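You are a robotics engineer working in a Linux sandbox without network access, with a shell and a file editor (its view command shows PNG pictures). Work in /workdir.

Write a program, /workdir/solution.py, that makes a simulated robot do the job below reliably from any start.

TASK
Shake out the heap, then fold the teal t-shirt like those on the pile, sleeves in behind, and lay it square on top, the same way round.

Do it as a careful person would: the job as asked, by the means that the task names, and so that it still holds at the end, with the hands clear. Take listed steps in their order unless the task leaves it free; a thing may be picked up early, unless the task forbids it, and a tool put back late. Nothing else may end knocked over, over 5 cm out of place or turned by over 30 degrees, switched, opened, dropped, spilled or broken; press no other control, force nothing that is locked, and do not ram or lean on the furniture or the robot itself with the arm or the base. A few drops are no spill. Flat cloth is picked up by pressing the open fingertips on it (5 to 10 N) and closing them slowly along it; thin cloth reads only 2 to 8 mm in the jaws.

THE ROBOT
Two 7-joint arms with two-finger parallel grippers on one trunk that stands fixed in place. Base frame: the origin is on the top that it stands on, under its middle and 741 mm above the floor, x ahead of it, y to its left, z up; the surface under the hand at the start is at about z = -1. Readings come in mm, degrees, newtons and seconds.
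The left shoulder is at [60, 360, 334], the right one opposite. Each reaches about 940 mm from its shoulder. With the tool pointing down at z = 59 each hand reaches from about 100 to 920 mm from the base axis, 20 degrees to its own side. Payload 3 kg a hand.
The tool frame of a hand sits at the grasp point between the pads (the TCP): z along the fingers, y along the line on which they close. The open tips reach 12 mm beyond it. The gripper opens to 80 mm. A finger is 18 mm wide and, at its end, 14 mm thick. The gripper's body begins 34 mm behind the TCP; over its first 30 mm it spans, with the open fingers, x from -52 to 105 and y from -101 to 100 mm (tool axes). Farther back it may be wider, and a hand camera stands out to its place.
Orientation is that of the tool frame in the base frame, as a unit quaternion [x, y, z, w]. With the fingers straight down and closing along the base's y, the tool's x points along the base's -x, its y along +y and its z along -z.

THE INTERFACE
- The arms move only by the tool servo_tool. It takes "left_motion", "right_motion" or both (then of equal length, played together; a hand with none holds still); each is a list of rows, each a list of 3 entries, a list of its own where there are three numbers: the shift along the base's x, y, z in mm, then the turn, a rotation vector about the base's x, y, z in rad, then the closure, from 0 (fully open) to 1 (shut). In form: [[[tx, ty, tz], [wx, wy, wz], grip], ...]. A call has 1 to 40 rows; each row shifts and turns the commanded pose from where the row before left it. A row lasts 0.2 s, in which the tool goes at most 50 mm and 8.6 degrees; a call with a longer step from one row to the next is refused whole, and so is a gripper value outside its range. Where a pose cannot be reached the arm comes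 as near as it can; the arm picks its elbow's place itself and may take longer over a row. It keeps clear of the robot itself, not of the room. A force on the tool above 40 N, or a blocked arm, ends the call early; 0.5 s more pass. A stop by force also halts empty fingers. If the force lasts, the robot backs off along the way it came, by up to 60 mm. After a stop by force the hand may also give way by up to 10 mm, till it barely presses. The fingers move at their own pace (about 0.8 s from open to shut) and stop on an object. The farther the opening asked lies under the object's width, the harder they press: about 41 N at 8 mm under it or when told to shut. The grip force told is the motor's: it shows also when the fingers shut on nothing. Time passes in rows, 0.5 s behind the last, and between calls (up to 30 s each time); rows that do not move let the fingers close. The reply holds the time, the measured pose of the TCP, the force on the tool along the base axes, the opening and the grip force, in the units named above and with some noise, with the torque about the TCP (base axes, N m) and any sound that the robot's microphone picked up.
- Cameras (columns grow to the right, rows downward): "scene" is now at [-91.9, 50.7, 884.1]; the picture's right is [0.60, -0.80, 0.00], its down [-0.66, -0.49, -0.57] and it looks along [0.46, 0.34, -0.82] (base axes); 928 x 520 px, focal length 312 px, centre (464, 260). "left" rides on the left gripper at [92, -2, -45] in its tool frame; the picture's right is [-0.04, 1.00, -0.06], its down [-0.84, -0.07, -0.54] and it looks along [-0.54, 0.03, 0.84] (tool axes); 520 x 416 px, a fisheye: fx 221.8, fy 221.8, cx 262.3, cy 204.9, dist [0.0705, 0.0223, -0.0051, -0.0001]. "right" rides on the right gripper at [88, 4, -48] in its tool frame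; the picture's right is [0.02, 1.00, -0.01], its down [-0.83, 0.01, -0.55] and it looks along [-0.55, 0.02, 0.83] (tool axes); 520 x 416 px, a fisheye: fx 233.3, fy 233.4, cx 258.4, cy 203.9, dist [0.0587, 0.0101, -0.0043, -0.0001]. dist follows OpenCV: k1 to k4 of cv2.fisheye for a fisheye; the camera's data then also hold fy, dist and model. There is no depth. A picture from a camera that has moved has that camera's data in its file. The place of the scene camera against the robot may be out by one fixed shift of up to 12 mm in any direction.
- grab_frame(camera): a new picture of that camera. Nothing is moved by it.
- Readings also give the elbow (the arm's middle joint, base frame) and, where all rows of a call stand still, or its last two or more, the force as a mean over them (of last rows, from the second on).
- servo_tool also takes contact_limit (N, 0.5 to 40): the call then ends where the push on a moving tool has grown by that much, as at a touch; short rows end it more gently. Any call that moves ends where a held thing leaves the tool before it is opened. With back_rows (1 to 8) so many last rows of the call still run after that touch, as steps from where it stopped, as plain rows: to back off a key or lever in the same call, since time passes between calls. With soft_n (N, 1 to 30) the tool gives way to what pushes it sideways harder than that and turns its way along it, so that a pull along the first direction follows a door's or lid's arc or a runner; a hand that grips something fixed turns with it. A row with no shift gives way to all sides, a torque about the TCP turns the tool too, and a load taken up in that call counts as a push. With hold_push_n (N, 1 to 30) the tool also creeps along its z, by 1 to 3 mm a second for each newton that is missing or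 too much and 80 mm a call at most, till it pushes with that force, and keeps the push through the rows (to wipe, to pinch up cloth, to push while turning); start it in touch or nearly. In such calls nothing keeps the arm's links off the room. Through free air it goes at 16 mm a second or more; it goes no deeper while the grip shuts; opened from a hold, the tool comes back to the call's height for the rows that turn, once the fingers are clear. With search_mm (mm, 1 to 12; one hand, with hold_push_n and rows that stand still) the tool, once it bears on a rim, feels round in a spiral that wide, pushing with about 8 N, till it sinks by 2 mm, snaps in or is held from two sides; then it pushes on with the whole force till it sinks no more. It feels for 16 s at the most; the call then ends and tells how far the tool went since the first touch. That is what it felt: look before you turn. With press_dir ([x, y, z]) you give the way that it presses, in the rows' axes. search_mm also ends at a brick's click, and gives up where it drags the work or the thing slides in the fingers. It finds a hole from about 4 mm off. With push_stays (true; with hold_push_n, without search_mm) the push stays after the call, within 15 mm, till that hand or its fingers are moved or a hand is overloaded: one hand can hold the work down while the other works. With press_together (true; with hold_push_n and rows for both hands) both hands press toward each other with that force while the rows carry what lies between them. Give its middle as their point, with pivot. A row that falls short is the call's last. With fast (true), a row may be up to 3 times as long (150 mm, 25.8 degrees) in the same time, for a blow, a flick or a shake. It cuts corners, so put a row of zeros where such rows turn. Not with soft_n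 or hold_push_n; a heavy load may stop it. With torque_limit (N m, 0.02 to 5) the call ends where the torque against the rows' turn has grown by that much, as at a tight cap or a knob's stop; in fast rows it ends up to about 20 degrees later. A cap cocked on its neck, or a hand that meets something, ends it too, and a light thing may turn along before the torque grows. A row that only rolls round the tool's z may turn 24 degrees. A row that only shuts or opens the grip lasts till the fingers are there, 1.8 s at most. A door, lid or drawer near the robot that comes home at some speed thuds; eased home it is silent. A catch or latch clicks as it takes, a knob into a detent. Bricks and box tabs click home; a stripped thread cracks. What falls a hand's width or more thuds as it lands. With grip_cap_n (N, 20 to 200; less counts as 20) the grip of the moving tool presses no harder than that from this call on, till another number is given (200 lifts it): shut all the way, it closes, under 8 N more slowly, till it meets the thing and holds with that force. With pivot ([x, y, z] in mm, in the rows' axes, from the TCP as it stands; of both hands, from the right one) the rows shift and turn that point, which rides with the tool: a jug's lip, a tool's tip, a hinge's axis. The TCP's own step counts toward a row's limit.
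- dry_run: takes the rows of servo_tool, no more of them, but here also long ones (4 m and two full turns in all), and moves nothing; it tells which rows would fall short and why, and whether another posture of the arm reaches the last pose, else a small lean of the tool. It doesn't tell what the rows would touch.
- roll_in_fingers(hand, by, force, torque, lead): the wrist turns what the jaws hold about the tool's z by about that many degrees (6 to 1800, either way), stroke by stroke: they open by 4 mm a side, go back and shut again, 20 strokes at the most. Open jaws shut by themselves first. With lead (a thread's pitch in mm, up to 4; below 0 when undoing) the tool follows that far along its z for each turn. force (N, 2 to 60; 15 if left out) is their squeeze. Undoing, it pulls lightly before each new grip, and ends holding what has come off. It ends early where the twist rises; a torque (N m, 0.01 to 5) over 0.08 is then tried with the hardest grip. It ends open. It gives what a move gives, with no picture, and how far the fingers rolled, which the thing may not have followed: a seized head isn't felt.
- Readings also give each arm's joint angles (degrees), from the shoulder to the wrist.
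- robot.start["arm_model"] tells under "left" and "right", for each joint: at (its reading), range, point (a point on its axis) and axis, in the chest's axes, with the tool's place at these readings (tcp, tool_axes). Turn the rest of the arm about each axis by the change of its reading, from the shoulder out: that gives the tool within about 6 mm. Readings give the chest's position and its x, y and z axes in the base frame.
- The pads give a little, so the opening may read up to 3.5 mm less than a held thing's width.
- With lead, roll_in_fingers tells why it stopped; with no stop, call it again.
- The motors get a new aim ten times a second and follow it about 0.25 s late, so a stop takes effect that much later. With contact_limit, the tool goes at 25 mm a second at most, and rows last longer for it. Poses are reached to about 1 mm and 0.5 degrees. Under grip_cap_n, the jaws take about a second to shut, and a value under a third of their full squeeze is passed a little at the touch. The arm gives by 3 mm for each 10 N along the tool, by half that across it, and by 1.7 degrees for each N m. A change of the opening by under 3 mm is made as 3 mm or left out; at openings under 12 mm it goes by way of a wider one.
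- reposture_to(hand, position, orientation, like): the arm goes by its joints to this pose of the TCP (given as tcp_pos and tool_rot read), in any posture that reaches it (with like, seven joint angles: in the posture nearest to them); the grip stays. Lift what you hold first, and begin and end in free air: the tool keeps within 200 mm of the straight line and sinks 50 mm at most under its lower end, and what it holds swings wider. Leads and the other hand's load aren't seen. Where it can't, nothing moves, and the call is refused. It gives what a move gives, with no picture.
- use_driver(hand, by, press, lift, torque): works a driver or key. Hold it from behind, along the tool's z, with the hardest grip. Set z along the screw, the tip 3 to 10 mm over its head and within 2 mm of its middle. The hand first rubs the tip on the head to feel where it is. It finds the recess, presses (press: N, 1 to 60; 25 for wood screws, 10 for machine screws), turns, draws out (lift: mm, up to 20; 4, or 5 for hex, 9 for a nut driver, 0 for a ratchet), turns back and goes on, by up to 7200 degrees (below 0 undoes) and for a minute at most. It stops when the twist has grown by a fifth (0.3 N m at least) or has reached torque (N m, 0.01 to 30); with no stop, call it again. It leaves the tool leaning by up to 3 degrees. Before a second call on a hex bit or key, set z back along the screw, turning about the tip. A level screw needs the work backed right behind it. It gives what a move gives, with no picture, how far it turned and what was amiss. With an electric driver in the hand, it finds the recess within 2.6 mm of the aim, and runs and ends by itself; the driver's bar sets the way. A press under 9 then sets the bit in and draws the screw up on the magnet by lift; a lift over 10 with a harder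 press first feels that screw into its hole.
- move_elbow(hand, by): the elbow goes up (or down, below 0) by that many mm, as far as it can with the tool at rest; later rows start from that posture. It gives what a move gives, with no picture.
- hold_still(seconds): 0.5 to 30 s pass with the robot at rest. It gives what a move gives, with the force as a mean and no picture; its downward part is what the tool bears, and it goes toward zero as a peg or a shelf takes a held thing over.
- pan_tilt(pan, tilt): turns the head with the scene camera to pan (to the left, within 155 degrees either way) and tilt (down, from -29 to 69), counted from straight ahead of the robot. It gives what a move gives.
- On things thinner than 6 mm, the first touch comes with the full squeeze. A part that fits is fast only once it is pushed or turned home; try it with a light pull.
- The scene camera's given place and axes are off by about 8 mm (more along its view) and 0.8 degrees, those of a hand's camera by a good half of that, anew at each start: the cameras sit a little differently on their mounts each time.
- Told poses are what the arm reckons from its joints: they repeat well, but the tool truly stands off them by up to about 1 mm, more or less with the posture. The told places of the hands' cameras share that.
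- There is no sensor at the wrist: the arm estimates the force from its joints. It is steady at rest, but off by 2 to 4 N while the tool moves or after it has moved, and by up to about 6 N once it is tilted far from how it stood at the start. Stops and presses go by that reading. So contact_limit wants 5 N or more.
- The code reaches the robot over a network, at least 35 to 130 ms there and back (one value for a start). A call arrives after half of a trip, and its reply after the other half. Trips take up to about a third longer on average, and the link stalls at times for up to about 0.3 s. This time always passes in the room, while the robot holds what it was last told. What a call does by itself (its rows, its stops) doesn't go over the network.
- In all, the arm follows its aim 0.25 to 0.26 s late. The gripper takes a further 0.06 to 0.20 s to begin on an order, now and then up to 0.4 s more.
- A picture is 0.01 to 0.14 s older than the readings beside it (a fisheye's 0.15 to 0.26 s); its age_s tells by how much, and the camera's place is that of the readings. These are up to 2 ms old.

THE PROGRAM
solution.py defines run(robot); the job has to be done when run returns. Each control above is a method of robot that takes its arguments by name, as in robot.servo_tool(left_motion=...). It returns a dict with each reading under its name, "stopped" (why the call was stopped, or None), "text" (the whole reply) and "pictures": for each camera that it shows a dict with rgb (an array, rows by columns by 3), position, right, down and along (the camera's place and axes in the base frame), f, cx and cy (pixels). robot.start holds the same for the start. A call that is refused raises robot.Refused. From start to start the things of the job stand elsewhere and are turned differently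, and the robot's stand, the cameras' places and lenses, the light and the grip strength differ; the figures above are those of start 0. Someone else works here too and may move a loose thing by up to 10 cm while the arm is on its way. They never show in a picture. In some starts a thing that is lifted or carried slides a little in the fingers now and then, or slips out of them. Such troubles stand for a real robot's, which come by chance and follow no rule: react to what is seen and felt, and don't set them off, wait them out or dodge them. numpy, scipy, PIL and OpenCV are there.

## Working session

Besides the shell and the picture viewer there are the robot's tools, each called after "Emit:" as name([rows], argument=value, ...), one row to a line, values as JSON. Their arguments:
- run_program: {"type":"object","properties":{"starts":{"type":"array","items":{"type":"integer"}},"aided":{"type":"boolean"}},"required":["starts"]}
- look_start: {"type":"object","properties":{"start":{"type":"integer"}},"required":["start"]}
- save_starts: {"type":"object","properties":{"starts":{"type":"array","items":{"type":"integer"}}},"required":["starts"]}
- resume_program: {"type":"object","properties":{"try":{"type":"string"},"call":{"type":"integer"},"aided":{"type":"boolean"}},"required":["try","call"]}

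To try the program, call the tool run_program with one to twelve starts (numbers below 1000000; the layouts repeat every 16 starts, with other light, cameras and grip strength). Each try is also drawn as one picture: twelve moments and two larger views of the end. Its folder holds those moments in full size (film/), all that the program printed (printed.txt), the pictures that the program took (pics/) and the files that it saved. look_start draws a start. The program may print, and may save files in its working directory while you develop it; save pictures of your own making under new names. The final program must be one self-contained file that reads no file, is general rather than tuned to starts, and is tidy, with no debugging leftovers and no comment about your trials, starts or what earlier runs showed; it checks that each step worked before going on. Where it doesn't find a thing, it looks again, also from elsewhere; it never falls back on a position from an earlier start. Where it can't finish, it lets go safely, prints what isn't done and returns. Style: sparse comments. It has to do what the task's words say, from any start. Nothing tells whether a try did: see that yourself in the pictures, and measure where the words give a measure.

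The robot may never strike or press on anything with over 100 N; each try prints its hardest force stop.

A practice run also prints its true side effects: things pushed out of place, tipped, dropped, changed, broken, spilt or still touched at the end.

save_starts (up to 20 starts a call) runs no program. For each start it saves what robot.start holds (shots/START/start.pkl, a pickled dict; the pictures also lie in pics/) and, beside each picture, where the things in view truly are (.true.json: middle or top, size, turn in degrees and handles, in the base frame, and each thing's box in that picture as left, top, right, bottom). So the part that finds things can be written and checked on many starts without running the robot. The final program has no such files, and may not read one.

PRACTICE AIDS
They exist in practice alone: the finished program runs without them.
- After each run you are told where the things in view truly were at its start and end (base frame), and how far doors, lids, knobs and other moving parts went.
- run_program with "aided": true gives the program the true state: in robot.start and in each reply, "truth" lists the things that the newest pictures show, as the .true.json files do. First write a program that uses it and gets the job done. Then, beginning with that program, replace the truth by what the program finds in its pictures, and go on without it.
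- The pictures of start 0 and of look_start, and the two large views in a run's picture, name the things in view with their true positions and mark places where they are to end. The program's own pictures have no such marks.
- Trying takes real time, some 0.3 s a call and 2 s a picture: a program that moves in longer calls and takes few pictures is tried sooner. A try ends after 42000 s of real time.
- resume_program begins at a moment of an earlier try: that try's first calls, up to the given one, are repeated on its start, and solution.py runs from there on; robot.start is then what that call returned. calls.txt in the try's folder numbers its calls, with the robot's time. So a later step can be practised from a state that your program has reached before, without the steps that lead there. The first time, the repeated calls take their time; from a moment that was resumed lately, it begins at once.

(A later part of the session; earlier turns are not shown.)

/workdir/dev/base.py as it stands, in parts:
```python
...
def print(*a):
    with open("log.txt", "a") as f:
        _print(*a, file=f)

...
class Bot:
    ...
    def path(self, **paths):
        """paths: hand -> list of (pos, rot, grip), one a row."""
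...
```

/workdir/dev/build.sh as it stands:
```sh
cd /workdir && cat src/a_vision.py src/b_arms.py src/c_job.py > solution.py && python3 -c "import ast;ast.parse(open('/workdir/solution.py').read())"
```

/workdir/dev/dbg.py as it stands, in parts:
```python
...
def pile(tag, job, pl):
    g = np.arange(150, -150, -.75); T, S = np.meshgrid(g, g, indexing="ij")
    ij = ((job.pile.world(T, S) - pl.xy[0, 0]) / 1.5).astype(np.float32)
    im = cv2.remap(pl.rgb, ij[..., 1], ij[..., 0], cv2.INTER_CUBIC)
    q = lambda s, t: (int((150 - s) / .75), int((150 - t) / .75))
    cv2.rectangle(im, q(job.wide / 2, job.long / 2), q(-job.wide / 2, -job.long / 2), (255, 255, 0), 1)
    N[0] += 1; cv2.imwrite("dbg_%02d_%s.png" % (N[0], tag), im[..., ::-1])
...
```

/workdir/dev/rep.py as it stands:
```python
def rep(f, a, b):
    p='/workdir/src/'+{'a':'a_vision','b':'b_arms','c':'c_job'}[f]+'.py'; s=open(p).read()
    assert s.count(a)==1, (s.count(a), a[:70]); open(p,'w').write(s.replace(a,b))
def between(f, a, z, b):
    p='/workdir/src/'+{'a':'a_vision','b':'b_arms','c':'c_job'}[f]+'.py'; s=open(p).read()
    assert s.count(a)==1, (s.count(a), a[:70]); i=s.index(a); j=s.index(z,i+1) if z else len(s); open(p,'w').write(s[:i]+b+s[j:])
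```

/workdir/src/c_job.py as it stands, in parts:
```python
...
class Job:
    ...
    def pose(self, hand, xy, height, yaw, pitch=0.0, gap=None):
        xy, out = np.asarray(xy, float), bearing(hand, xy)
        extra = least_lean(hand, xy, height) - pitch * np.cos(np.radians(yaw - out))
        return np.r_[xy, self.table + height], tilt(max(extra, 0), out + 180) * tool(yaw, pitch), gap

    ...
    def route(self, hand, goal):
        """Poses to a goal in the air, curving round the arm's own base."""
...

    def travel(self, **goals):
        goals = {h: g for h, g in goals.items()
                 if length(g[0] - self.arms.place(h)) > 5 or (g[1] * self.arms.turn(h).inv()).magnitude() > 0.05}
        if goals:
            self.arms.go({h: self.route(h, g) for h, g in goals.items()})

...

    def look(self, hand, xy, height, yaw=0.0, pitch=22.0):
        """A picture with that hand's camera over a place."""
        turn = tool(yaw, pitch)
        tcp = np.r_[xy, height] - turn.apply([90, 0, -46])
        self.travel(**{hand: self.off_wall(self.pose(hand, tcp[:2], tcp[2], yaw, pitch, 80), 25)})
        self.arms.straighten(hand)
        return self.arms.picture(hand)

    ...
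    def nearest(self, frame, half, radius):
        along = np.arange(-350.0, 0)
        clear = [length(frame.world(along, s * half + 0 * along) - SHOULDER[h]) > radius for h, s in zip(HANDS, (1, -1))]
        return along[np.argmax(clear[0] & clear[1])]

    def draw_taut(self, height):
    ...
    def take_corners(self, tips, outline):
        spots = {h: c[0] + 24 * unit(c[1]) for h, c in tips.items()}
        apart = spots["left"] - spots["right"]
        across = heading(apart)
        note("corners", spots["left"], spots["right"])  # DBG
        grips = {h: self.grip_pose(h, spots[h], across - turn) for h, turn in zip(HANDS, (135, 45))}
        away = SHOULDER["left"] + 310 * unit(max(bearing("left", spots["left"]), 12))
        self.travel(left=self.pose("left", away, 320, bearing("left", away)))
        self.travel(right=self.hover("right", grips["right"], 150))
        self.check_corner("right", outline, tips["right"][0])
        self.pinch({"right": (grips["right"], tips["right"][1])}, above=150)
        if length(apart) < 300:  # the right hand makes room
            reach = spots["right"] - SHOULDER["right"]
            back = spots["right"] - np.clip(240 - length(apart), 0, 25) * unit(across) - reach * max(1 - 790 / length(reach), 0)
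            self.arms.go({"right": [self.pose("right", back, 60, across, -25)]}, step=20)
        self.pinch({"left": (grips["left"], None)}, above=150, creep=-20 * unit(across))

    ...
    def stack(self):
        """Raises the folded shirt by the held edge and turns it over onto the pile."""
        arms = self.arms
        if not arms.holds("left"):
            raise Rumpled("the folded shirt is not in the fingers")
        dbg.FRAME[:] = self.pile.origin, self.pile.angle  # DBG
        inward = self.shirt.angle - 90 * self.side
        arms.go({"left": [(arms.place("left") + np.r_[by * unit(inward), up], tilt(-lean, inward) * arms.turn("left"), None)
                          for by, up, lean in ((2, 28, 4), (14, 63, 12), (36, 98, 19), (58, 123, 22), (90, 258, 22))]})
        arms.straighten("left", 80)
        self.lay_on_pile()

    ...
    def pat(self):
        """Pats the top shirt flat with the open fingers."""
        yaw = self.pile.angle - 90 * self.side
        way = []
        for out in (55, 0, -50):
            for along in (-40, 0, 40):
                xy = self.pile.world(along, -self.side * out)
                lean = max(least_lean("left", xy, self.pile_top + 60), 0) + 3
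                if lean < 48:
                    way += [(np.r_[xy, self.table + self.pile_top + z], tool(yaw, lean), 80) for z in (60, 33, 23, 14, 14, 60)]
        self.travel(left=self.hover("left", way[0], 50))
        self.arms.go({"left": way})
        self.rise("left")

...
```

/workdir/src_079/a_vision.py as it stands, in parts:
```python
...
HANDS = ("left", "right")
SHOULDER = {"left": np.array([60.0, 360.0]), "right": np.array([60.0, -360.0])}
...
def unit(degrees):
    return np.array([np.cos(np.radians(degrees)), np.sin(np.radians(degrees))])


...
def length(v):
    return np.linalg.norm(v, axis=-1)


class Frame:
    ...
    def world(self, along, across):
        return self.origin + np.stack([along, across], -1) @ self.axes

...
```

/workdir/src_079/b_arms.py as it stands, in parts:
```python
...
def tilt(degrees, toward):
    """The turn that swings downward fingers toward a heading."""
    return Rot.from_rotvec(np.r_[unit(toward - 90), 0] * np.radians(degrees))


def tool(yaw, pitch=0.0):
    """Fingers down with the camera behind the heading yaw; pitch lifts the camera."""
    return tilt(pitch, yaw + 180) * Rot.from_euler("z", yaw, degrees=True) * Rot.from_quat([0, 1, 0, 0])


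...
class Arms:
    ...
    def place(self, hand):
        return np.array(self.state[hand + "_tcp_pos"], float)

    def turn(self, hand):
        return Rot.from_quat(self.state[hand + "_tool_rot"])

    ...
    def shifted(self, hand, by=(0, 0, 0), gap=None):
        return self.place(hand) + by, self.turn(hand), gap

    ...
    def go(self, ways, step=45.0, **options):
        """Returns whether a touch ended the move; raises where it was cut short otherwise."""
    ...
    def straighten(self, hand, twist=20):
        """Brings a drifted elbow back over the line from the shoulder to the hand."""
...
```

```bash
cd /workdir && python3 - <<'E'
import sys,re; sys.path.insert(0,'dev')
from rep import *
between('c','    def travel(self, **goals):','    def look(self','''    def travel(self, hand, goal):
        arms = self.arms
        if length(goal[0] - arms.place(hand)) > 5 or (goal[1] * arms.turn(hand).inv()).magnitude() > 0.05:
            arms.straighten(hand, 80)
            arms.go({hand: self.route(hand, goal)})

    def park(self, hand):
        out = 12 if hand == "left" else -15
        self.travel(hand, self.pose(hand, SHOULDER[hand] + 300 * unit(out), 330, out))
        self.arms.straighten(hand)

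''')
s=open('src/c_job.py').read()
s=re.sub(r'self\.travel\(\*\*\{hand: (.*)\}\)',r'self.travel(hand, \1)',s)
s=re.sub(r'self\.travel\((left|right)=',r'self.travel("\1", ',s)
open('src/c_job.py','w').write(s)
rep('c','''        arms.straighten("left", 80)
''','')
rep('c','''        arms.go({"left": [(arms.place("left") + np.r_[by * unit(inward), up], tilt(-lean, inward) * arms.turn("left"), None)
                          for by, up, lean in ((2, 28, 4), (14, 63, 12), (36, 98, 19), (58, 123, 22), (90, 258, 22))]})
''','''        p, turn, _ = arms.shifted("left")
        arms.go({"left": [(p + np.r_[by * unit(inward), up], tilt(-lean, inward) * turn, None)
                          for by, up, lean in ((2, 28, 4), (14, 63, 12), (36, 98, 19), (58, 123, 22), (90, 258, 22))]})
''')
rep('c','''        clear = [length(frame.world(along, s * half + 0 * along) - SHOULDER[h]) > radius for h, s in zip(HANDS, (1, -1))]
        return along[np.argmax(clear[0] & clear[1])]
''','''        reach = [length(frame.world(along, s * half + 0 * along) - SHOULDER[h]) for h, s in zip(HANDS, (1, -1))]
        return along[np.argmax(np.min(reach, 0) > radius)]
''')
rep('c','''            back = spots["right"] - np.clip(240 - length(apart), 0, 25) * unit(across) - reach * max(1 - 790 / length(reach), 0)
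            self.arms.go({"right": [self.pose("right", back, 60, across, -25)]}, step=20)
''','''            back = np.clip(240 - length(apart), 0, 25) * unit(across) + reach * max(1 - 790 / length(reach), 0)
            self.arms.go({"right": [self.pose("right", spots["right"] - back, 60, across, -25)]}, step=20)
''')
rep('c','''        yaw = self.pile.angle - 90 * self.side
        way = []''','''        yaw, top = self.pile.angle - 90 * self.side, self.table + self.pile_top
        way = []''')
rep('c','''np.r_[xy, self.table + self.pile_top + z], tool(yaw, lean), 80)''','''np.r_[xy, top + z], tool(yaw, lean), 80)''')
E
grep -h "^straighten" runs/077*/log.txt runs/078_start12[2457]/log.txt | awk '{print $2,$5,$7}' | tr -d , | awk '{a=$2<0?-$2:$2; b=$3<0?-$3:$3; if (a>70||b>100) print}' | sort | uniq -c | head -30; python3 - <<'E'
import glob,re,collections
# which moves precede a travel with twist>80
c=collections.Counter()
for f in glob.glob('/workdir/runs/077*/log.txt'):
    q={}
    for l in open(f):
        if l.startswith('straighten'): q[l.split()[1][0]]=(eval(l[l.rindex('['):]),'str')
        if not l.startswith('  .'): continue
        for h,j in re.findall(r'([lr])\[[^\]]*\] g\S+ f\[[^\]]*\] q(\[[^\]]*\])',l):
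            if l.startswith('  .travel') and h in q and (abs(q[h][0][2])>80 or abs(q[h][0][4])>110): c[(h,q[h][1],l.split()[0])]+=1
            q[h]=(eval(j),l.split()[0])
print(c)
E
echo '{"setbacks":[2]}' > dev/vars.json; bash dev/build.sh; python3 dev/lint.py
```

```text
      1 left -133.9 42.5
      1 left -70.2 -14.9
Counter({('l', '.fold_hem<run', '.travel<park'): 1})
unused globals set()
Job missing set() unused {'mat_'}
```

Emit:
run_program(starts=[147,148,149,150,152,153,154,155,156,157,158,159], aided=true)

```text
start 147: the program ran to its end; ended at 292 s after 134 calls; force stops 0; side effects: none; picture: runs/082_start147/film.png
truly, at the start (base frame, mm): teal t-shirt middle [516.0, 381.0, 27.0], its own corners (two of the hem, then the upper outer ends) [[438.0, 365.0, -3.0], [509.0, 383.0, -3.0], [579.0, 290.0, -4.0], [451.0, 449.0, -4.0]], the middle of its top edge [602.0, 370.0, 0.0], 21% lying open; hour marker middle [348.0, 582.0, 11.0], turned 92.0 degrees; centre cap middle [442.0, 655.0, 14.0], turned 92.0 degrees; quarter marker middle [347.0, 622.0, 11.0], turned 92.0 degrees; hour hand middle [392.0, 639.0, 12.0], turned -178.0 degrees; hour marker middle [306.0, 581.0, 11.0], turned 92.0 degrees; quarter marker middle [305.0, 621.0, 11.0], turned 92.0 degrees; hour marker middle [346.0, 662.0, 11.0], turned 92.0 degrees; clock parts board middle [421.0, 684.0, 4.0], turned -88.0 degrees; dial nut middle [440.0, 715.0, 13.0], turned 92.0 degrees; hour marker middle [304.0, 661.0, 11.0], turned 92.0 degrees; hour marker middle [345.0, 702.0, 11.0], turned 92.0 degrees; clock movement middle [513.0, 732.0, 27.0], turned -88.0 degrees; hour marker middle [303.0, 701.0, 11.0], turned 92.0 degrees; quarter marker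 middle [343.0, 742.0, 11.0], turned 92.0 degrees; minute hand middle [389.0, 752.0, 12.0], turned -178.0 degrees
truly, at the end (base frame, mm): teal t-shirt middle [113.0, 649.0, 36.0], its own corners (two of the hem, then the upper outer ends) [[209.0, 695.0, 33.0], [193.0, 603.0, 28.0], [142.0, 699.0, 24.0], [121.0, 596.0, 28.0]], the middle of its top edge [219.0, 638.0, 34.0], 24% lying open; folded teal t-shirt middle [127.0, 649.0, 18.0]; folded teal t-shirt middle [134.0, 655.0, 3.0]; hour marker middle [303.0, 701.0, 11.0], turned 92.0 degrees; quarter marker middle [301.0, 741.0, 11.0], turned 92.0 degrees; hour marker middle [304.0, 661.0, 11.0], turned 92.0 degrees; quarter marker middle [305.0, 621.0, 11.0], turned 92.0 degrees; hour marker middle [345.0, 702.0, 11.0], turned 92.0 degrees; quarter marker middle [343.0, 742.0, 11.0], turned 92.0 degrees; hour marker middle [306.0, 581.0, 11.0], turned 92.0 degrees; hour marker middle [346.0, 662.0, 11.0], turned 92.0 degrees; quarter marker middle [347.0, 622.0, 11.0], turned 92.0 degrees; hour marker middle [348.0, 582.0, 11.0], turned 92.0 degrees; yellow towel middle [449.0, -322.0, 20.0], its own corners [[353.0, -278.0, 17.0], [408.0, -383.0, -4.0], [548.0, -312.0, -4.0], [392.0, -252.0, -4.0]], 19% lying open; minute hand middle [389.0, 752.0, 12.0], turned -178.0 degrees; hour hand middle [392.0, 639.0, 12.0], turned -178.0 degrees
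The shirt lies folded on the pile.

start 148: the program ran to its end; ended at 306 s after 142 calls; force stops 0; side effects: none; picture: runs/082_start148/film.png
truly, at the start (base frame, mm): teal t-shirt middle [388.0, 273.0, 24.0], its own corners (two of the hem, then the upper outer ends) [[312.0, 253.0, -6.0], [381.0, 276.0, -6.0], [456.0, 186.0, -6.0], [320.0, 338.0, -6.0]], the middle of its top edge [475.0, 268.0, -2.0], 21% lying open; quarter marker middle [361.0, 502.0, 8.0], turned 82.0 degrees; quarter marker middle [320.0, 508.0, 8.0], turned 82.0 degrees; hour marker middle [356.0, 462.0, 8.0], turned 82.0 degrees; hour marker middle [367.0, 541.0, 8.0], turned 82.0 degrees; hour marker middle [314.0, 468.0, 8.0], turned 82.0 degrees; hour marker middle [326.0, 547.0, 8.0], turned 82.0 degrees; hour hand middle [409.0, 511.0, 10.0], turned 172.0 degrees; hour marker middle [373.0, 581.0, 8.0], turned 82.0 degrees; hour marker middle [331.0, 587.0, 8.0], turned 82.0 degrees; centre cap middle [461.0, 518.0, 12.0], turned 82.0 degrees; quarter marker middle [379.0, 620.0, 8.0], turned 82.0 degrees; quarter marker middle [337.0, 626.0, 8.0], turned 82.0 degrees; clock parts board middle [445.0, 550.0, 1.0], turned -98.0 degrees; dial nut middle [469.0, 577.0, 10.0], turned 82.0 degrees; minute hand middle [425.0, 622.0, 10.0], turned 172.0 degrees
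truly, at the end (base frame, mm): teal t-shirt middle [137.0, 558.0, 34.0], its own corners (two of the hem, then the upper outer ends) [[238.0, 604.0, 28.0], [196.0, 507.0, 35.0], [167.0, 599.0, 21.0], [138.0, 551.0, 34.0]], the middle of its top edge [247.0, 541.0, 32.0], 27% lying open; folded teal t-shirt middle [158.0, 564.0, 16.0]; hour marker middle [331.0, 587.0, 8.0], turned 82.0 degrees; quarter marker middle [337.0, 626.0, 8.0], turned 82.0 degrees; hour marker middle [326.0, 547.0, 8.0], turned 82.0 degrees; hour marker middle [343.0, 666.0, 8.0], turned 82.0 degrees; quarter marker middle [320.0, 508.0, 8.0], turned 82.0 degrees; hour marker middle [373.0, 581.0, 8.0], turned 82.0 degrees; quarter marker middle [379.0, 620.0, 8.0], turned 82.0 degrees; hour marker middle [314.0, 468.0, 8.0], turned 82.0 degrees; hour marker middle [367.0, 541.0, 8.0], turned 82.0 degrees; yellow towel middle [392.0, -436.0, 17.0], its own corners [[301.0, -385.0, 14.0], [347.0, -494.0, -7.0], [492.0, -435.0, -7.0], [341.0, -362.0, -7.0]], 19% lying open; quarter marker middle [361.0, 502.0, 8.0], turned 82.0 degrees; hour marker middle [356.0, 462.0, 8.0], turned 82.0 degrees; minute hand middle [425.0, 622.0, 10.0], turned 172.0 degrees; hour hand middle [409.0, 511.0, 10.0], turned 172.0 degrees
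The shirt lies folded on the pile.

start 149: the program ran to its end; ended at 367 s after 156 calls; force stops 0; side effects: none; picture: runs/082_start149/film.png
truly, at the start (base frame, mm): teal t-shirt middle [483.0, 270.0, 25.0], its own corners (two of the hem, then the upper outer ends) [[409.0, 297.0, -5.0], [478.0, 276.0, -5.0], [489.0, 160.0, -5.0], [463.0, 362.0, -5.0]], the middle of its top edge [551.0, 216.0, -1.0], 20% lying open; centre cap middle [450.0, 508.0, 12.0], turned 83.0 degrees; hour hand middle [399.0, 499.0, 11.0], turned 173.0 degrees; dial nut middle [458.0, 567.0, 11.0], turned 83.0 degrees; hour marker middle [356.0, 529.0, 9.0], turned 83.0 degrees; quarter marker middle [351.0, 490.0, 9.0], turned 83.0 degrees; hour marker middle [361.0, 569.0, 9.0], turned 83.0 degrees; clock parts board middle [434.0, 540.0, 2.0], turned -97.0 degrees; hour marker middle [347.0, 450.0, 9.0], turned 83.0 degrees; clock movement middle [532.0, 573.0, 25.0], turned -97.0 degrees; quarter marker middle [366.0, 609.0, 9.0], turned 83.0 degrees; minute hand middle [413.0, 612.0, 11.0], turned 173.0 degrees; hour marker middle [315.0, 534.0, 9.0], turned 83.0 degrees; rubber washer middle [465.0, 627.0, 10.0], turned 83.0 degrees; quarter marker middle [310.0, 495.0, 9.0], turned 83.0 degrees; hour marker middle [319.0, 574.0, 9.0], turned 83.0 degrees
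truly, at the end (base frame, mm): teal t-shirt middle [126.0, 550.0, 37.0], its own corners (two of the hem, then the upper outer ends) [[215.0, 584.0, 40.0], [187.0, 469.0, 38.0], [156.0, 612.0, 24.0], [110.0, 575.0, 35.0]], the middle of its top edge [230.0, 522.0, 34.0], 26% lying open; folded teal t-shirt middle [145.0, 554.0, 18.0]; folded teal t-shirt middle [151.0, 560.0, 1.0]; quarter marker middle [324.0, 614.0, 9.0], turned 83.0 degrees; hour marker middle [319.0, 574.0, 9.0], turned 83.0 degrees; hour marker middle [329.0, 653.0, 9.0], turned 83.0 degrees; hour marker middle [315.0, 534.0, 9.0], turned 83.0 degrees; quarter marker middle [310.0, 495.0, 9.0], turned 83.0 degrees; quarter marker middle [366.0, 609.0, 9.0], turned 83.0 degrees; hour marker middle [361.0, 569.0, 9.0], turned 83.0 degrees; yellow towel middle [403.0, -448.0, 18.0], its own corners [[310.0, -398.0, 15.0], [359.0, -506.0, -6.0], [503.0, -444.0, -6.0], [350.0, -375.0, -6.0]], 19% lying open; hour marker middle [356.0, 529.0, 9.0], turned 83.0 degrees; hour marker middle [305.0, 455.0, 9.0], turned 83.0 degrees; quarter marker middle [351.0, 490.0, 9.0], turned 83.0 degrees; hour marker middle [347.0, 450.0, 9.0], turned 83.0 degrees; minute hand middle [413.0, 612.0, 11.0], turned 173.0 degrees
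The shirt lies folded on the pile.

start 150: the program ran to its end; ended at 283 s after 136 calls; force stops 0; side effects: none; picture: runs/082_start150/film.png
truly, at the start (base frame, mm): teal t-shirt middle [467.0, 244.0, 26.0], its own corners (two of the hem, then the upper outer ends) [[388.0, 254.0, -5.0], [461.0, 248.0, -5.0], [497.0, 137.0, -5.0], [428.0, 330.0, -5.0]], the middle of its top edge [545.0, 205.0, -1.0], 21% lying open; centre cap middle [418.0, 514.0, 13.0], turned 86.0 degrees; dial nut middle [422.0, 574.0, 11.0], turned 86.0 degrees; hour hand middle [367.0, 503.0, 11.0], turned 176.0 degrees; clock movement middle [496.0, 584.0, 26.0], turned -94.0 degrees; clock parts board middle [400.0, 546.0, 3.0], turned -94.0 degrees; hour marker middle [323.0, 531.0, 10.0], turned 86.0 degrees; rubber washer middle [426.0, 634.0, 10.0], turned 86.0 degrees; quarter marker middle [320.0, 491.0, 10.0], turned 86.0 degrees; hour marker middle [326.0, 570.0, 10.0], turned 86.0 degrees; minute hand middle [375.0, 616.0, 11.0], turned 176.0 degrees; hour marker middle [318.0, 451.0, 10.0], turned 86.0 degrees; quarter marker middle [328.0, 610.0, 10.0], turned 86.0 degrees; hour marker middle [281.0, 533.0, 10.0], turned 86.0 degrees; quarter marker middle [279.0, 493.0, 10.0], turned 86.0 degrees; hour marker middle [284.0, 573.0, 10.0], turned 86.0 degrees
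truly, at the end (base frame, mm): teal t-shirt middle [93.0, 625.0, 34.0], its own corners (two of the hem, then the upper outer ends) [[177.0, 699.0, 35.0], [189.0, 571.0, 37.0], [114.0, 682.0, 24.0], [94.0, 603.0, 31.0]], the middle of its top edge [198.0, 625.0, 35.0], 27% lying open; folded teal t-shirt middle [107.0, 611.0, 17.0]; hour marker middle [289.0, 653.0, 10.0], turned 86.0 degrees; quarter marker middle [286.0, 613.0, 10.0], turned 86.0 degrees; hour marker middle [284.0, 573.0, 10.0], turned 86.0 degrees; hour marker middle [281.0, 533.0, 10.0], turned 86.0 degrees; yellow towel middle [426.0, -442.0, 18.0], its own corners [[331.0, -398.0, 16.0], [386.0, -503.0, -5.0], [526.0, -432.0, -5.0], [370.0, -372.0, -5.0]], 19% lying open; hour marker middle [331.0, 650.0, 10.0], turned 86.0 degrees; quarter marker middle [328.0, 610.0, 10.0], turned 86.0 degrees; hour marker middle [326.0, 570.0, 10.0], turned 86.0 degrees; quarter marker middle [279.0, 493.0, 10.0], turned 86.0 degrees; hour marker middle [323.0, 531.0, 10.0], turned 86.0 degrees; minute hand middle [375.0, 616.0, 11.0], turned 176.0 degrees; hour marker middle [276.0, 453.0, 10.0], turned 86.0 degrees; quarter marker middle [320.0, 491.0, 10.0], turned 86.0 degrees; hour marker middle [318.0, 451.0, 10.0], turned 86.0 degrees
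The shirt lies folded on the pile.

start 152: the program ran to its end; ended at 297 s after 142 calls; force stops 0; side effects: none; picture: runs/082_start152/film.png
truly, at the start (base frame, mm): teal t-shirt middle [411.0, 272.0, 23.0], its own corners (two of the hem, then the upper outer ends) [[337.0, 302.0, -7.0], [406.0, 278.0, -7.0], [413.0, 162.0, -7.0], [394.0, 365.0, -7.0]], the middle of its top edge [477.0, 216.0, -3.0], 21% lying open; hour marker middle [258.0, 497.0, 7.0], turned 81.0 degrees; centre cap middle [364.0, 552.0, 10.0], turned 81.0 degrees; quarter marker middle [264.0, 537.0, 7.0], turned 81.0 degrees; hour hand middle [312.0, 545.0, 9.0], turned 171.0 degrees; hour marker middle [217.0, 504.0, 7.0], turned 81.0 degrees; hour marker middle [271.0, 576.0, 7.0], turned 81.0 degrees; quarter marker middle [223.0, 543.0, 7.0], turned 81.0 degrees; clock parts board middle [349.0, 584.0, 0.0], turned -99.0 degrees; dial nut middle [373.0, 611.0, 9.0], turned 81.0 degrees; hour marker middle [229.0, 583.0, 7.0], turned 81.0 degrees; hour marker middle [277.0, 616.0, 7.0], turned 81.0 degrees; hour marker middle [235.0, 622.0, 7.0], turned 81.0 degrees; clock movement middle [448.0, 614.0, 23.0], turned -99.0 degrees; quarter marker middle [283.0, 655.0, 7.0], turned 81.0 degrees; minute hand middle [330.0, 657.0, 9.0], turned 171.0 degrees
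truly, at the end (base frame, mm): teal t-shirt middle [37.0, 629.0, 36.0], its own corners (two of the hem, then the upper outer ends) [[133.0, 683.0, 33.0], [102.0, 590.0, 41.0], [68.0, 685.0, 25.0], [37.0, 585.0, 28.0]], the middle of its top edge [149.0, 625.0, 34.0], 25% lying open; folded teal t-shirt middle [57.0, 629.0, 17.0]; folded teal t-shirt middle [63.0, 635.0, 0.0]; quarter marker middle [242.0, 662.0, 7.0], turned 81.0 degrees; hour marker middle [248.0, 702.0, 7.0], turned 81.0 degrees; hour marker middle [235.0, 622.0, 7.0], turned 81.0 degrees; hour marker middle [229.0, 583.0, 7.0], turned 81.0 degrees; yellow towel middle [285.0, -402.0, 16.0], its own corners [[194.0, -349.0, 13.0], [239.0, -458.0, -8.0], [385.0, -401.0, -8.0], [235.0, -327.0, -8.0]], 19% lying open; quarter marker middle [223.0, 543.0, 7.0], turned 81.0 degrees; quarter marker middle [283.0, 655.0, 7.0], turned 81.0 degrees; hour marker middle [289.0, 695.0, 7.0], turned 81.0 degrees; hour marker middle [277.0, 616.0, 7.0], turned 81.0 degrees; hour marker middle [271.0, 576.0, 7.0], turned 81.0 degrees; hour marker middle [217.0, 504.0, 7.0], turned 81.0 degrees; quarter marker middle [264.0, 537.0, 7.0], turned 81.0 degrees; minute hand middle [330.0, 657.0, 9.0], turned 171.0 degrees
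The shirt lies folded on the pile.

start 153: the program ran to its end; ended at 307 s after 136 calls; force stops 0; side effects: none; picture: runs/082_start153/film.png
truly, at the start (base frame, mm): teal t-shirt middle [447.0, 231.0, 32.0], its own corners (two of the hem, then the upper outer ends) [[370.0, 250.0, 1.0], [442.0, 237.0, 1.0], [465.0, 123.0, 1.0], [417.0, 321.0, 1.0]], the middle of its top edge [520.0, 185.0, 5.0], 20% lying open; centre cap middle [383.0, 494.0, 19.0], turned 82.0 degrees; dial nut middle [392.0, 553.0, 17.0], turned 82.0 degrees; hour hand middle [332.0, 487.0, 17.0], turned 172.0 degrees; hour marker middle [290.0, 518.0, 16.0], turned 82.0 degrees; quarter marker middle [284.0, 478.0, 16.0], turned 82.0 degrees; hour marker middle [295.0, 557.0, 16.0], turned 82.0 degrees; clock parts board middle [368.0, 526.0, 9.0], turned -98.0 degrees; clock movement middle [466.0, 557.0, 32.0], turned -98.0 degrees; minute hand middle [348.0, 599.0, 17.0], turned 172.0 degrees; rubber washer middle [401.0, 612.0, 16.0], turned 82.0 degrees; hour marker middle [278.0, 439.0, 16.0], turned 82.0 degrees; quarter marker middle [301.0, 597.0, 16.0], turned 82.0 degrees; hour marker middle [248.0, 524.0, 16.0], turned 82.0 degrees; quarter marker middle [242.0, 484.0, 16.0], turned 82.0 degrees; hour marker middle [254.0, 563.0, 16.0], turned 82.0 degrees
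truly, at the end (base frame, mm): teal t-shirt middle [56.0, 564.0, 41.0], its own corners (two of the hem, then the upper outer ends) [[159.0, 599.0, 43.0], [108.0, 498.0, 43.0], [102.0, 617.0, 31.0], [65.0, 518.0, 36.0]], the middle of its top edge [159.0, 523.0, 39.0], 26% lying open; folded teal t-shirt middle [73.0, 568.0, 23.0]; folded teal t-shirt middle [81.0, 573.0, 8.0]; quarter marker middle [260.0, 603.0, 16.0], turned 82.0 degrees; hour marker middle [254.0, 563.0, 16.0], turned 82.0 degrees; hour marker middle [266.0, 643.0, 16.0], turned 82.0 degrees; hour marker middle [248.0, 524.0, 16.0], turned 82.0 degrees; yellow towel middle [313.0, -460.0, 24.0], its own corners [[221.0, -408.0, 22.0], [268.0, -517.0, 1.0], [413.0, -459.0, 1.0], [262.0, -386.0, 1.0]], 19% lying open; quarter marker middle [242.0, 484.0, 16.0], turned 82.0 degrees; quarter marker middle [301.0, 597.0, 16.0], turned 82.0 degrees; hour marker middle [295.0, 557.0, 16.0], turned 82.0 degrees; hour marker middle [307.0, 636.0, 16.0], turned 82.0 degrees; hour marker middle [290.0, 518.0, 16.0], turned 82.0 degrees; hour marker middle [236.0, 445.0, 16.0], turned 82.0 degrees; quarter marker middle [284.0, 478.0, 16.0], turned 82.0 degrees; minute hand middle [348.0, 599.0, 17.0], turned 172.0 degrees
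The shirt lies folded on the pile.

start 154: the program ran to its end; ended at 311 s after 142 calls; force stops 0; side effects: none; picture: runs/082_start154/film.png
truly, at the start (base frame, mm): teal t-shirt middle [331.0, 378.0, 22.0], its own corners (two of the hem, then the upper outer ends) [[256.0, 353.0, -9.0], [324.0, 380.0, -9.0], [404.0, 295.0, -9.0], [259.0, 438.0, -9.0]], the middle of its top edge [418.0, 378.0, -5.0], 21% lying open; centre cap middle [214.0, 629.0, 9.0], turned 99.0 degrees; clock movement middle [275.0, 714.0, 22.0], turned -81.0 degrees; dial nut middle [205.0, 688.0, 7.0], turned 99.0 degrees; hour hand middle [167.0, 607.0, 7.0], turned -171.0 degrees; clock parts board middle [190.0, 655.0, -1.0], turned -81.0 degrees; rubber washer middle [196.0, 747.0, 6.0], turned 99.0 degrees; minute hand middle [150.0, 719.0, 7.0], turned -171.0 degrees
truly, at the end (base frame, mm): teal t-shirt middle [-106.0, 641.0, 32.0], its own corners (two of the hem, then the upper outer ends) [[-31.0, 715.0, 32.0], [-23.0, 609.0, 33.0], [-96.0, 691.0, 24.0], [-67.0, 598.0, 34.0]], the middle of its top edge [4.0, 668.0, 30.0], 26% lying open; folded teal t-shirt middle [-93.0, 652.0, 14.0]; folded teal t-shirt middle [-88.0, 660.0, -2.0]; hour marker middle [58.0, 737.0, 6.0], turned 99.0 degrees; quarter marker middle [64.0, 697.0, 6.0], turned 99.0 degrees; hour marker middle [70.0, 658.0, 6.0], turned 99.0 degrees; hour marker middle [76.0, 618.0, 6.0], turned 99.0 degrees; hour marker middle [100.0, 743.0, 6.0], turned 99.0 degrees; quarter marker middle [106.0, 703.0, 6.0], turned 99.0 degrees; hour marker middle [112.0, 664.0, 6.0], turned 99.0 degrees; quarter marker middle [82.0, 579.0, 6.0], turned 99.0 degrees; hour marker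 middle [118.0, 624.0, 6.0], turned 99.0 degrees; yellow towel middle [424.0, -304.0, 14.0], its own corners [[322.0, -280.0, 12.0], [397.0, -372.0, -9.0], [520.0, -274.0, -9.0], [354.0, -248.0, -9.0]], 19% lying open; hour marker middle [88.0, 539.0, 6.0], turned 99.0 degrees; quarter marker middle [124.0, 585.0, 6.0], turned 99.0 degrees; minute hand middle [150.0, 719.0, 7.0], turned -171.0 degrees
The shirt lies folded on the pile.

start 155: the program ran to its end; ended at 301 s after 141 calls; force stops 0; side effects: none; picture: runs/082_start155/film.png
truly, at the start (base frame, mm): teal t-shirt middle [338.0, 477.0, 23.0], its own corners (two of the hem, then the upper outer ends) [[262.0, 454.0, -7.0], [330.0, 479.0, -7.0], [409.0, 393.0, -8.0], [267.0, 539.0, -8.0]], the middle of its top edge [424.0, 475.0, -4.0], 20% lying open; centre cap middle [184.0, 664.0, 10.0], turned 103.0 degrees; clock movement middle [238.0, 754.0, 23.0], turned -77.0 degrees; hour hand middle [139.0, 639.0, 8.0], turned -167.0 degrees; hour marker middle [107.0, 574.0, 7.0], turned 103.0 degrees; dial nut middle [170.0, 722.0, 9.0], turned 103.0 degrees; quarter marker middle [98.0, 613.0, 7.0], turned 103.0 degrees; clock parts board middle [158.0, 689.0, 0.0], turned -77.0 degrees
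truly, at the end (base frame, mm): teal t-shirt middle [-133.0, 627.0, 31.0], its own corners (two of the hem, then the upper outer ends) [[-55.0, 681.0, 28.0], [-50.0, 580.0, 36.0], [-111.0, 675.0, 20.0], [-120.0, 612.0, 33.0]], the middle of its top edge [-27.0, 650.0, 34.0], 27% lying open; folded teal t-shirt middle [-119.0, 640.0, 14.0]; folded teal t-shirt middle [-115.0, 648.0, -1.0]; quarter marker middle [29.0, 720.0, 7.0], turned 103.0 degrees; hour marker middle [20.0, 758.0, 7.0], turned 103.0 degrees; hour marker middle [38.0, 681.0, 7.0], turned 103.0 degrees; hour marker middle [48.0, 642.0, 7.0], turned 103.0 degrees; quarter marker middle [57.0, 603.0, 7.0], turned 103.0 degrees; quarter marker middle [70.0, 729.0, 7.0], turned 103.0 degrees; hour marker middle [61.0, 768.0, 7.0], turned 103.0 degrees; hour marker middle [79.0, 690.0, 7.0], turned 103.0 degrees; hour marker middle [89.0, 651.0, 7.0], turned 103.0 degrees; hour marker middle [66.0, 564.0, 7.0], turned 103.0 degrees; quarter marker middle [98.0, 613.0, 7.0], turned 103.0 degrees; minute hand middle [113.0, 748.0, 8.0], turned -167.0 degrees; hour marker middle [107.0, 574.0, 7.0], turned 103.0 degrees
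The shirt lies folded on the pile.

start 156: the program ran to its end; ended at 304 s after 140 calls; force stops 0; side effects: none; picture: runs/082_start156/film.png
truly, at the start (base frame, mm): teal t-shirt middle [369.0, 353.0, 30.0], its own corners (two of the hem, then the upper outer ends) [[294.0, 326.0, 0.0], [361.0, 355.0, 0.0], [443.0, 272.0, -1.0], [295.0, 411.0, -1.0]], the middle of its top edge [455.0, 354.0, 3.0], 20% lying open; centre cap middle [293.0, 626.0, 17.0], turned 94.0 degrees; clock movement middle [361.0, 706.0, 30.0], turned -86.0 degrees; hour hand middle [244.0, 609.0, 15.0], turned -176.0 degrees; hour marker middle [202.0, 550.0, 14.0], turned 94.0 degrees; dial nut middle [289.0, 686.0, 16.0], turned 94.0 degrees; quarter marker middle [199.0, 590.0, 14.0], turned 94.0 degrees; clock parts board middle [271.0, 655.0, 7.0], turned -86.0 degrees; hour marker middle [197.0, 630.0, 14.0], turned 94.0 degrees; hour marker middle [160.0, 547.0, 14.0], turned 94.0 degrees; quarter marker middle [158.0, 587.0, 14.0], turned 94.0 degrees; rubber washer middle [285.0, 746.0, 14.0], turned 94.0 degrees; hour marker middle [194.0, 669.0, 14.0], turned 94.0 degrees; hour marker middle [155.0, 627.0, 14.0], turned 94.0 degrees; minute hand middle [236.0, 721.0, 15.0], turned -176.0 degrees; quarter marker middle [191.0, 709.0, 14.0], turned 94.0 degrees
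truly, at the end (base frame, mm): teal t-shirt middle [-30.0, 664.0, 40.0], its own corners (two of the hem, then the upper outer ends) [[52.0, 734.0, 36.0], [60.0, 602.0, 39.0], [-9.0, 728.0, 34.0], [2.0, 633.0, 31.0]], the middle of its top edge [78.0, 654.0, 38.0], 26% lying open; folded teal t-shirt middle [-14.0, 655.0, 22.0]; folded teal t-shirt middle [-9.0, 661.0, 6.0]; quarter marker middle [149.0, 706.0, 14.0], turned 94.0 degrees; hour marker middle [146.0, 746.0, 14.0], turned 94.0 degrees; hour marker middle [152.0, 667.0, 14.0], turned 94.0 degrees; hour marker middle [155.0, 627.0, 14.0], turned 94.0 degrees; quarter marker middle [191.0, 709.0, 14.0], turned 94.0 degrees; hour marker middle [188.0, 749.0, 14.0], turned 94.0 degrees; quarter marker middle [158.0, 587.0, 14.0], turned 94.0 degrees; hour marker middle [194.0, 669.0, 14.0], turned 94.0 degrees; hour marker middle [197.0, 630.0, 14.0], turned 94.0 degrees; yellow towel middle [430.0, -320.0, 23.0], its own corners [[329.0, -289.0, 20.0], [398.0, -386.0, -1.0], [527.0, -297.0, -1.0], [364.0, -259.0, -1.0]], 19% lying open; hour marker middle [160.0, 547.0, 14.0], turned 94.0 degrees; quarter marker middle [199.0, 590.0, 14.0], turned 94.0 degrees; minute hand middle [236.0, 721.0, 15.0], turned -176.0 degrees
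The shirt lies folded on the pile.

start 157: the program ran to its end; ended at 318 s after 146 calls; force stops 0; side effects: none; picture: runs/082_start157/film.png
truly, at the start (base frame, mm): teal t-shirt middle [387.0, 326.0, 28.0], its own corners (two of the hem, then the upper outer ends) [[309.0, 343.0, -2.0], [381.0, 332.0, -2.0], [407.0, 218.0, -3.0], [355.0, 415.0, -3.0]], the middle of its top edge [461.0, 282.0, 1.0], 21% lying open; centre cap middle [366.0, 610.0, 15.0], turned 83.0 degrees; hour hand middle [314.0, 601.0, 13.0], turned 173.0 degrees; clock movement middle [447.0, 676.0, 28.0], turned -97.0 degrees; dial nut middle [373.0, 669.0, 14.0], turned 83.0 degrees; hour marker middle [262.0, 551.0, 12.0], turned 83.0 degrees; quarter marker middle [267.0, 591.0, 12.0], turned 83.0 degrees; clock parts board middle [349.0, 642.0, 5.0], turned -97.0 degrees; hour marker middle [272.0, 631.0, 12.0], turned 83.0 degrees; hour marker middle [221.0, 556.0, 12.0], turned 83.0 degrees; hour marker middle [276.0, 670.0, 12.0], turned 83.0 degrees; quarter marker middle [225.0, 596.0, 12.0], turned 83.0 degrees; rubber washer middle [380.0, 729.0, 12.0], turned 83.0 degrees; hour marker middle [230.0, 636.0, 12.0], turned 83.0 degrees; minute hand middle [327.0, 714.0, 13.0], turned 173.0 degrees; quarter marker middle [281.0, 710.0, 12.0], turned 83.0 degrees
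truly, at the end (base frame, mm): teal t-shirt middle [47.0, 629.0, 37.0], its own corners (two of the hem, then the upper outer ends) [[149.0, 671.0, 33.0], [115.0, 566.0, 40.0], [91.0, 668.0, 27.0], [41.0, 616.0, 37.0]], the middle of its top edge [156.0, 620.0, 36.0], 27% lying open; folded teal t-shirt middle [60.0, 629.0, 19.0]; folded teal t-shirt middle [67.0, 634.0, 4.0]; hour marker middle [234.0, 675.0, 12.0], turned 83.0 degrees; hour marker middle [230.0, 636.0, 12.0], turned 83.0 degrees; quarter marker middle [239.0, 715.0, 12.0], turned 83.0 degrees; quarter marker middle [225.0, 596.0, 12.0], turned 83.0 degrees; hour marker middle [244.0, 755.0, 12.0], turned 83.0 degrees; hour marker middle [221.0, 556.0, 12.0], turned 83.0 degrees; hour marker middle [276.0, 670.0, 12.0], turned 83.0 degrees; hour marker middle [272.0, 631.0, 12.0], turned 83.0 degrees; quarter marker middle [281.0, 710.0, 12.0], turned 83.0 degrees; yellow towel middle [325.0, -346.0, 20.0], its own corners [[233.0, -295.0, 18.0], [282.0, -404.0, -3.0], [425.0, -341.0, -3.0], [272.0, -273.0, -3.0]], 19% lying open; quarter marker middle [267.0, 591.0, 12.0], turned 83.0 degrees; hour marker middle [285.0, 750.0, 12.0], turned 83.0 degrees; hour marker middle [262.0, 551.0, 12.0], turned 83.0 degrees
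The shirt lies folded on the pile.

start 158: the program ran to its end; ended at 290 s after 139 calls; force stops 0; side effects: none; picture: runs/082_start158/film.png
truly, at the start (base frame, mm): teal t-shirt middle [290.0, 431.0, 22.0], its own corners (two of the hem, then the upper outer ends) [[212.0, 418.0, -8.0], [283.0, 434.0, -8.0], [351.0, 339.0, -9.0], [227.0, 501.0, -9.0]], the middle of its top edge [376.0, 419.0, -5.0], 20% lying open; centre cap middle [237.0, 627.0, 9.0], turned 98.0 degrees; hour marker middle [151.0, 544.0, 6.0], turned 98.0 degrees; hour hand middle [189.0, 606.0, 7.0], turned -172.0 degrees; quarter marker middle [146.0, 584.0, 6.0], turned 98.0 degrees; hour marker middle [109.0, 539.0, 6.0], turned 98.0 degrees; dial nut middle [229.0, 686.0, 8.0], turned 98.0 degrees; clock movement middle [299.0, 711.0, 22.0], turned -82.0 degrees; clock parts board middle [213.0, 654.0, -1.0], turned -82.0 degrees; hour marker middle [140.0, 624.0, 6.0], turned 98.0 degrees; quarter marker middle [104.0, 578.0, 6.0], turned 98.0 degrees; yellow towel middle [434.0, -309.0, 14.0], its own corners [[331.0, -285.0, 12.0], [406.0, -377.0, -9.0], [529.0, -280.0, -9.0], [364.0, -252.0, -9.0]], 19% lying open; hour marker middle [99.0, 618.0, 6.0], turned 98.0 degrees; hour marker middle [135.0, 663.0, 6.0], turned 98.0 degrees
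truly, at the end (base frame, mm): teal t-shirt middle [-83.0, 555.0, 31.0], its own corners (two of the hem, then the upper outer ends) [[-13.0, 624.0, 29.0], [4.0, 517.0, 29.0], [-63.0, 603.0, 18.0], [-64.0, 526.0, 32.0]], the middle of its top edge [22.0, 562.0, 28.0], 24% lying open; folded teal t-shirt middle [-60.0, 563.0, 13.0]; folded teal t-shirt middle [-55.0, 571.0, -2.0]; hour marker middle [93.0, 658.0, 6.0], turned 98.0 degrees; hour marker middle [99.0, 618.0, 6.0], turned 98.0 degrees; quarter marker middle [88.0, 697.0, 6.0], turned 98.0 degrees; quarter marker middle [104.0, 578.0, 6.0], turned 98.0 degrees; hour marker middle [82.0, 737.0, 6.0], turned 98.0 degrees; hour marker middle [109.0, 539.0, 6.0], turned 98.0 degrees; hour marker middle [135.0, 663.0, 6.0], turned 98.0 degrees; hour marker middle [140.0, 624.0, 6.0], turned 98.0 degrees; quarter marker middle [129.0, 703.0, 6.0], turned 98.0 degrees; quarter marker middle [146.0, 584.0, 6.0], turned 98.0 degrees; hour marker middle [124.0, 743.0, 6.0], turned 98.0 degrees; hour marker middle [151.0, 544.0, 6.0], turned 98.0 degrees; yellow towel middle [434.0, -311.0, 11.0], its own corners [[330.0, -294.0, 0.0], [406.0, -377.0, -9.0], [529.0, -281.0, -9.0], [364.0, -252.0, -9.0]], 19% lying open
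The shirt lies folded on the pile.

start 159: the program ran to its end; ended at 294 s after 134 calls; force stops 0; side effects: none; picture: runs/082_start159/film.png
truly, at the start (base frame, mm): teal t-shirt middle [418.0, 235.0, 30.0], its own corners (two of the hem, then the upper outer ends) [[339.0, 243.0, -1.0], [412.0, 239.0, -1.0], [451.0, 129.0, -1.0], [376.0, 319.0, -1.0]], the middle of its top edge [497.0, 199.0, 3.0], 21% lying open; clock movement middle [446.0, 514.0, 30.0], turned -98.0 degrees; centre cap middle [363.0, 450.0, 17.0], turned 82.0 degrees; dial nut middle [371.0, 509.0, 15.0], turned 82.0 degrees; rubber washer middle [380.0, 569.0, 14.0], turned 82.0 degrees; hour hand middle [312.0, 442.0, 15.0], turned 172.0 degrees; clock parts board middle [347.0, 482.0, 7.0], turned -98.0 degrees; minute hand middle [327.0, 554.0, 15.0], turned 172.0 degrees; hour marker middle [269.0, 473.0, 14.0], turned 82.0 degrees; hour marker middle [275.0, 512.0, 14.0], turned 82.0 degrees; quarter marker middle [264.0, 433.0, 14.0], turned 82.0 degrees; quarter marker middle [280.0, 552.0, 14.0], turned 82.0 degrees; hour marker middle [258.0, 393.0, 14.0], turned 82.0 degrees; hour marker middle [286.0, 592.0, 14.0], turned 82.0 degrees; hour marker middle [228.0, 478.0, 14.0], turned 82.0 degrees; hour marker middle [233.0, 518.0, 14.0], turned 82.0 degrees
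truly, at the end (base frame, mm): teal t-shirt middle [49.0, 564.0, 40.0], its own corners (two of the hem, then the upper outer ends) [[134.0, 629.0, 40.0], [139.0, 492.0, 40.0], [93.0, 603.0, 27.0], [55.0, 520.0, 33.0]], the middle of its top edge [157.0, 554.0, 38.0], 26% lying open; folded teal t-shirt middle [60.0, 569.0, 22.0]; folded teal t-shirt middle [67.0, 575.0, 6.0]; hour marker middle [244.0, 597.0, 14.0], turned 82.0 degrees; quarter marker middle [239.0, 558.0, 14.0], turned 82.0 degrees; hour marker middle [233.0, 518.0, 14.0], turned 82.0 degrees; yellow towel middle [280.0, -487.0, 22.0], its own corners [[189.0, -433.0, 20.0], [234.0, -543.0, -1.0], [380.0, -487.0, -1.0], [230.0, -412.0, -1.0]], 19% lying open; hour marker middle [228.0, 478.0, 14.0], turned 82.0 degrees; hour marker middle [286.0, 592.0, 14.0], turned 82.0 degrees; quarter marker middle [280.0, 552.0, 14.0], turned 82.0 degrees; hour marker middle [275.0, 512.0, 14.0], turned 82.0 degrees; quarter marker middle [222.0, 439.0, 14.0], turned 82.0 degrees; hour marker middle [269.0, 473.0, 14.0], turned 82.0 degrees; hour marker middle [217.0, 399.0, 14.0], turned 82.0 degrees; minute hand middle [327.0, 554.0, 15.0], turned 172.0 degrees; quarter marker middle [264.0, 433.0, 14.0], turned 82.0 degrees
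The shirt lies folded on the pile.
```

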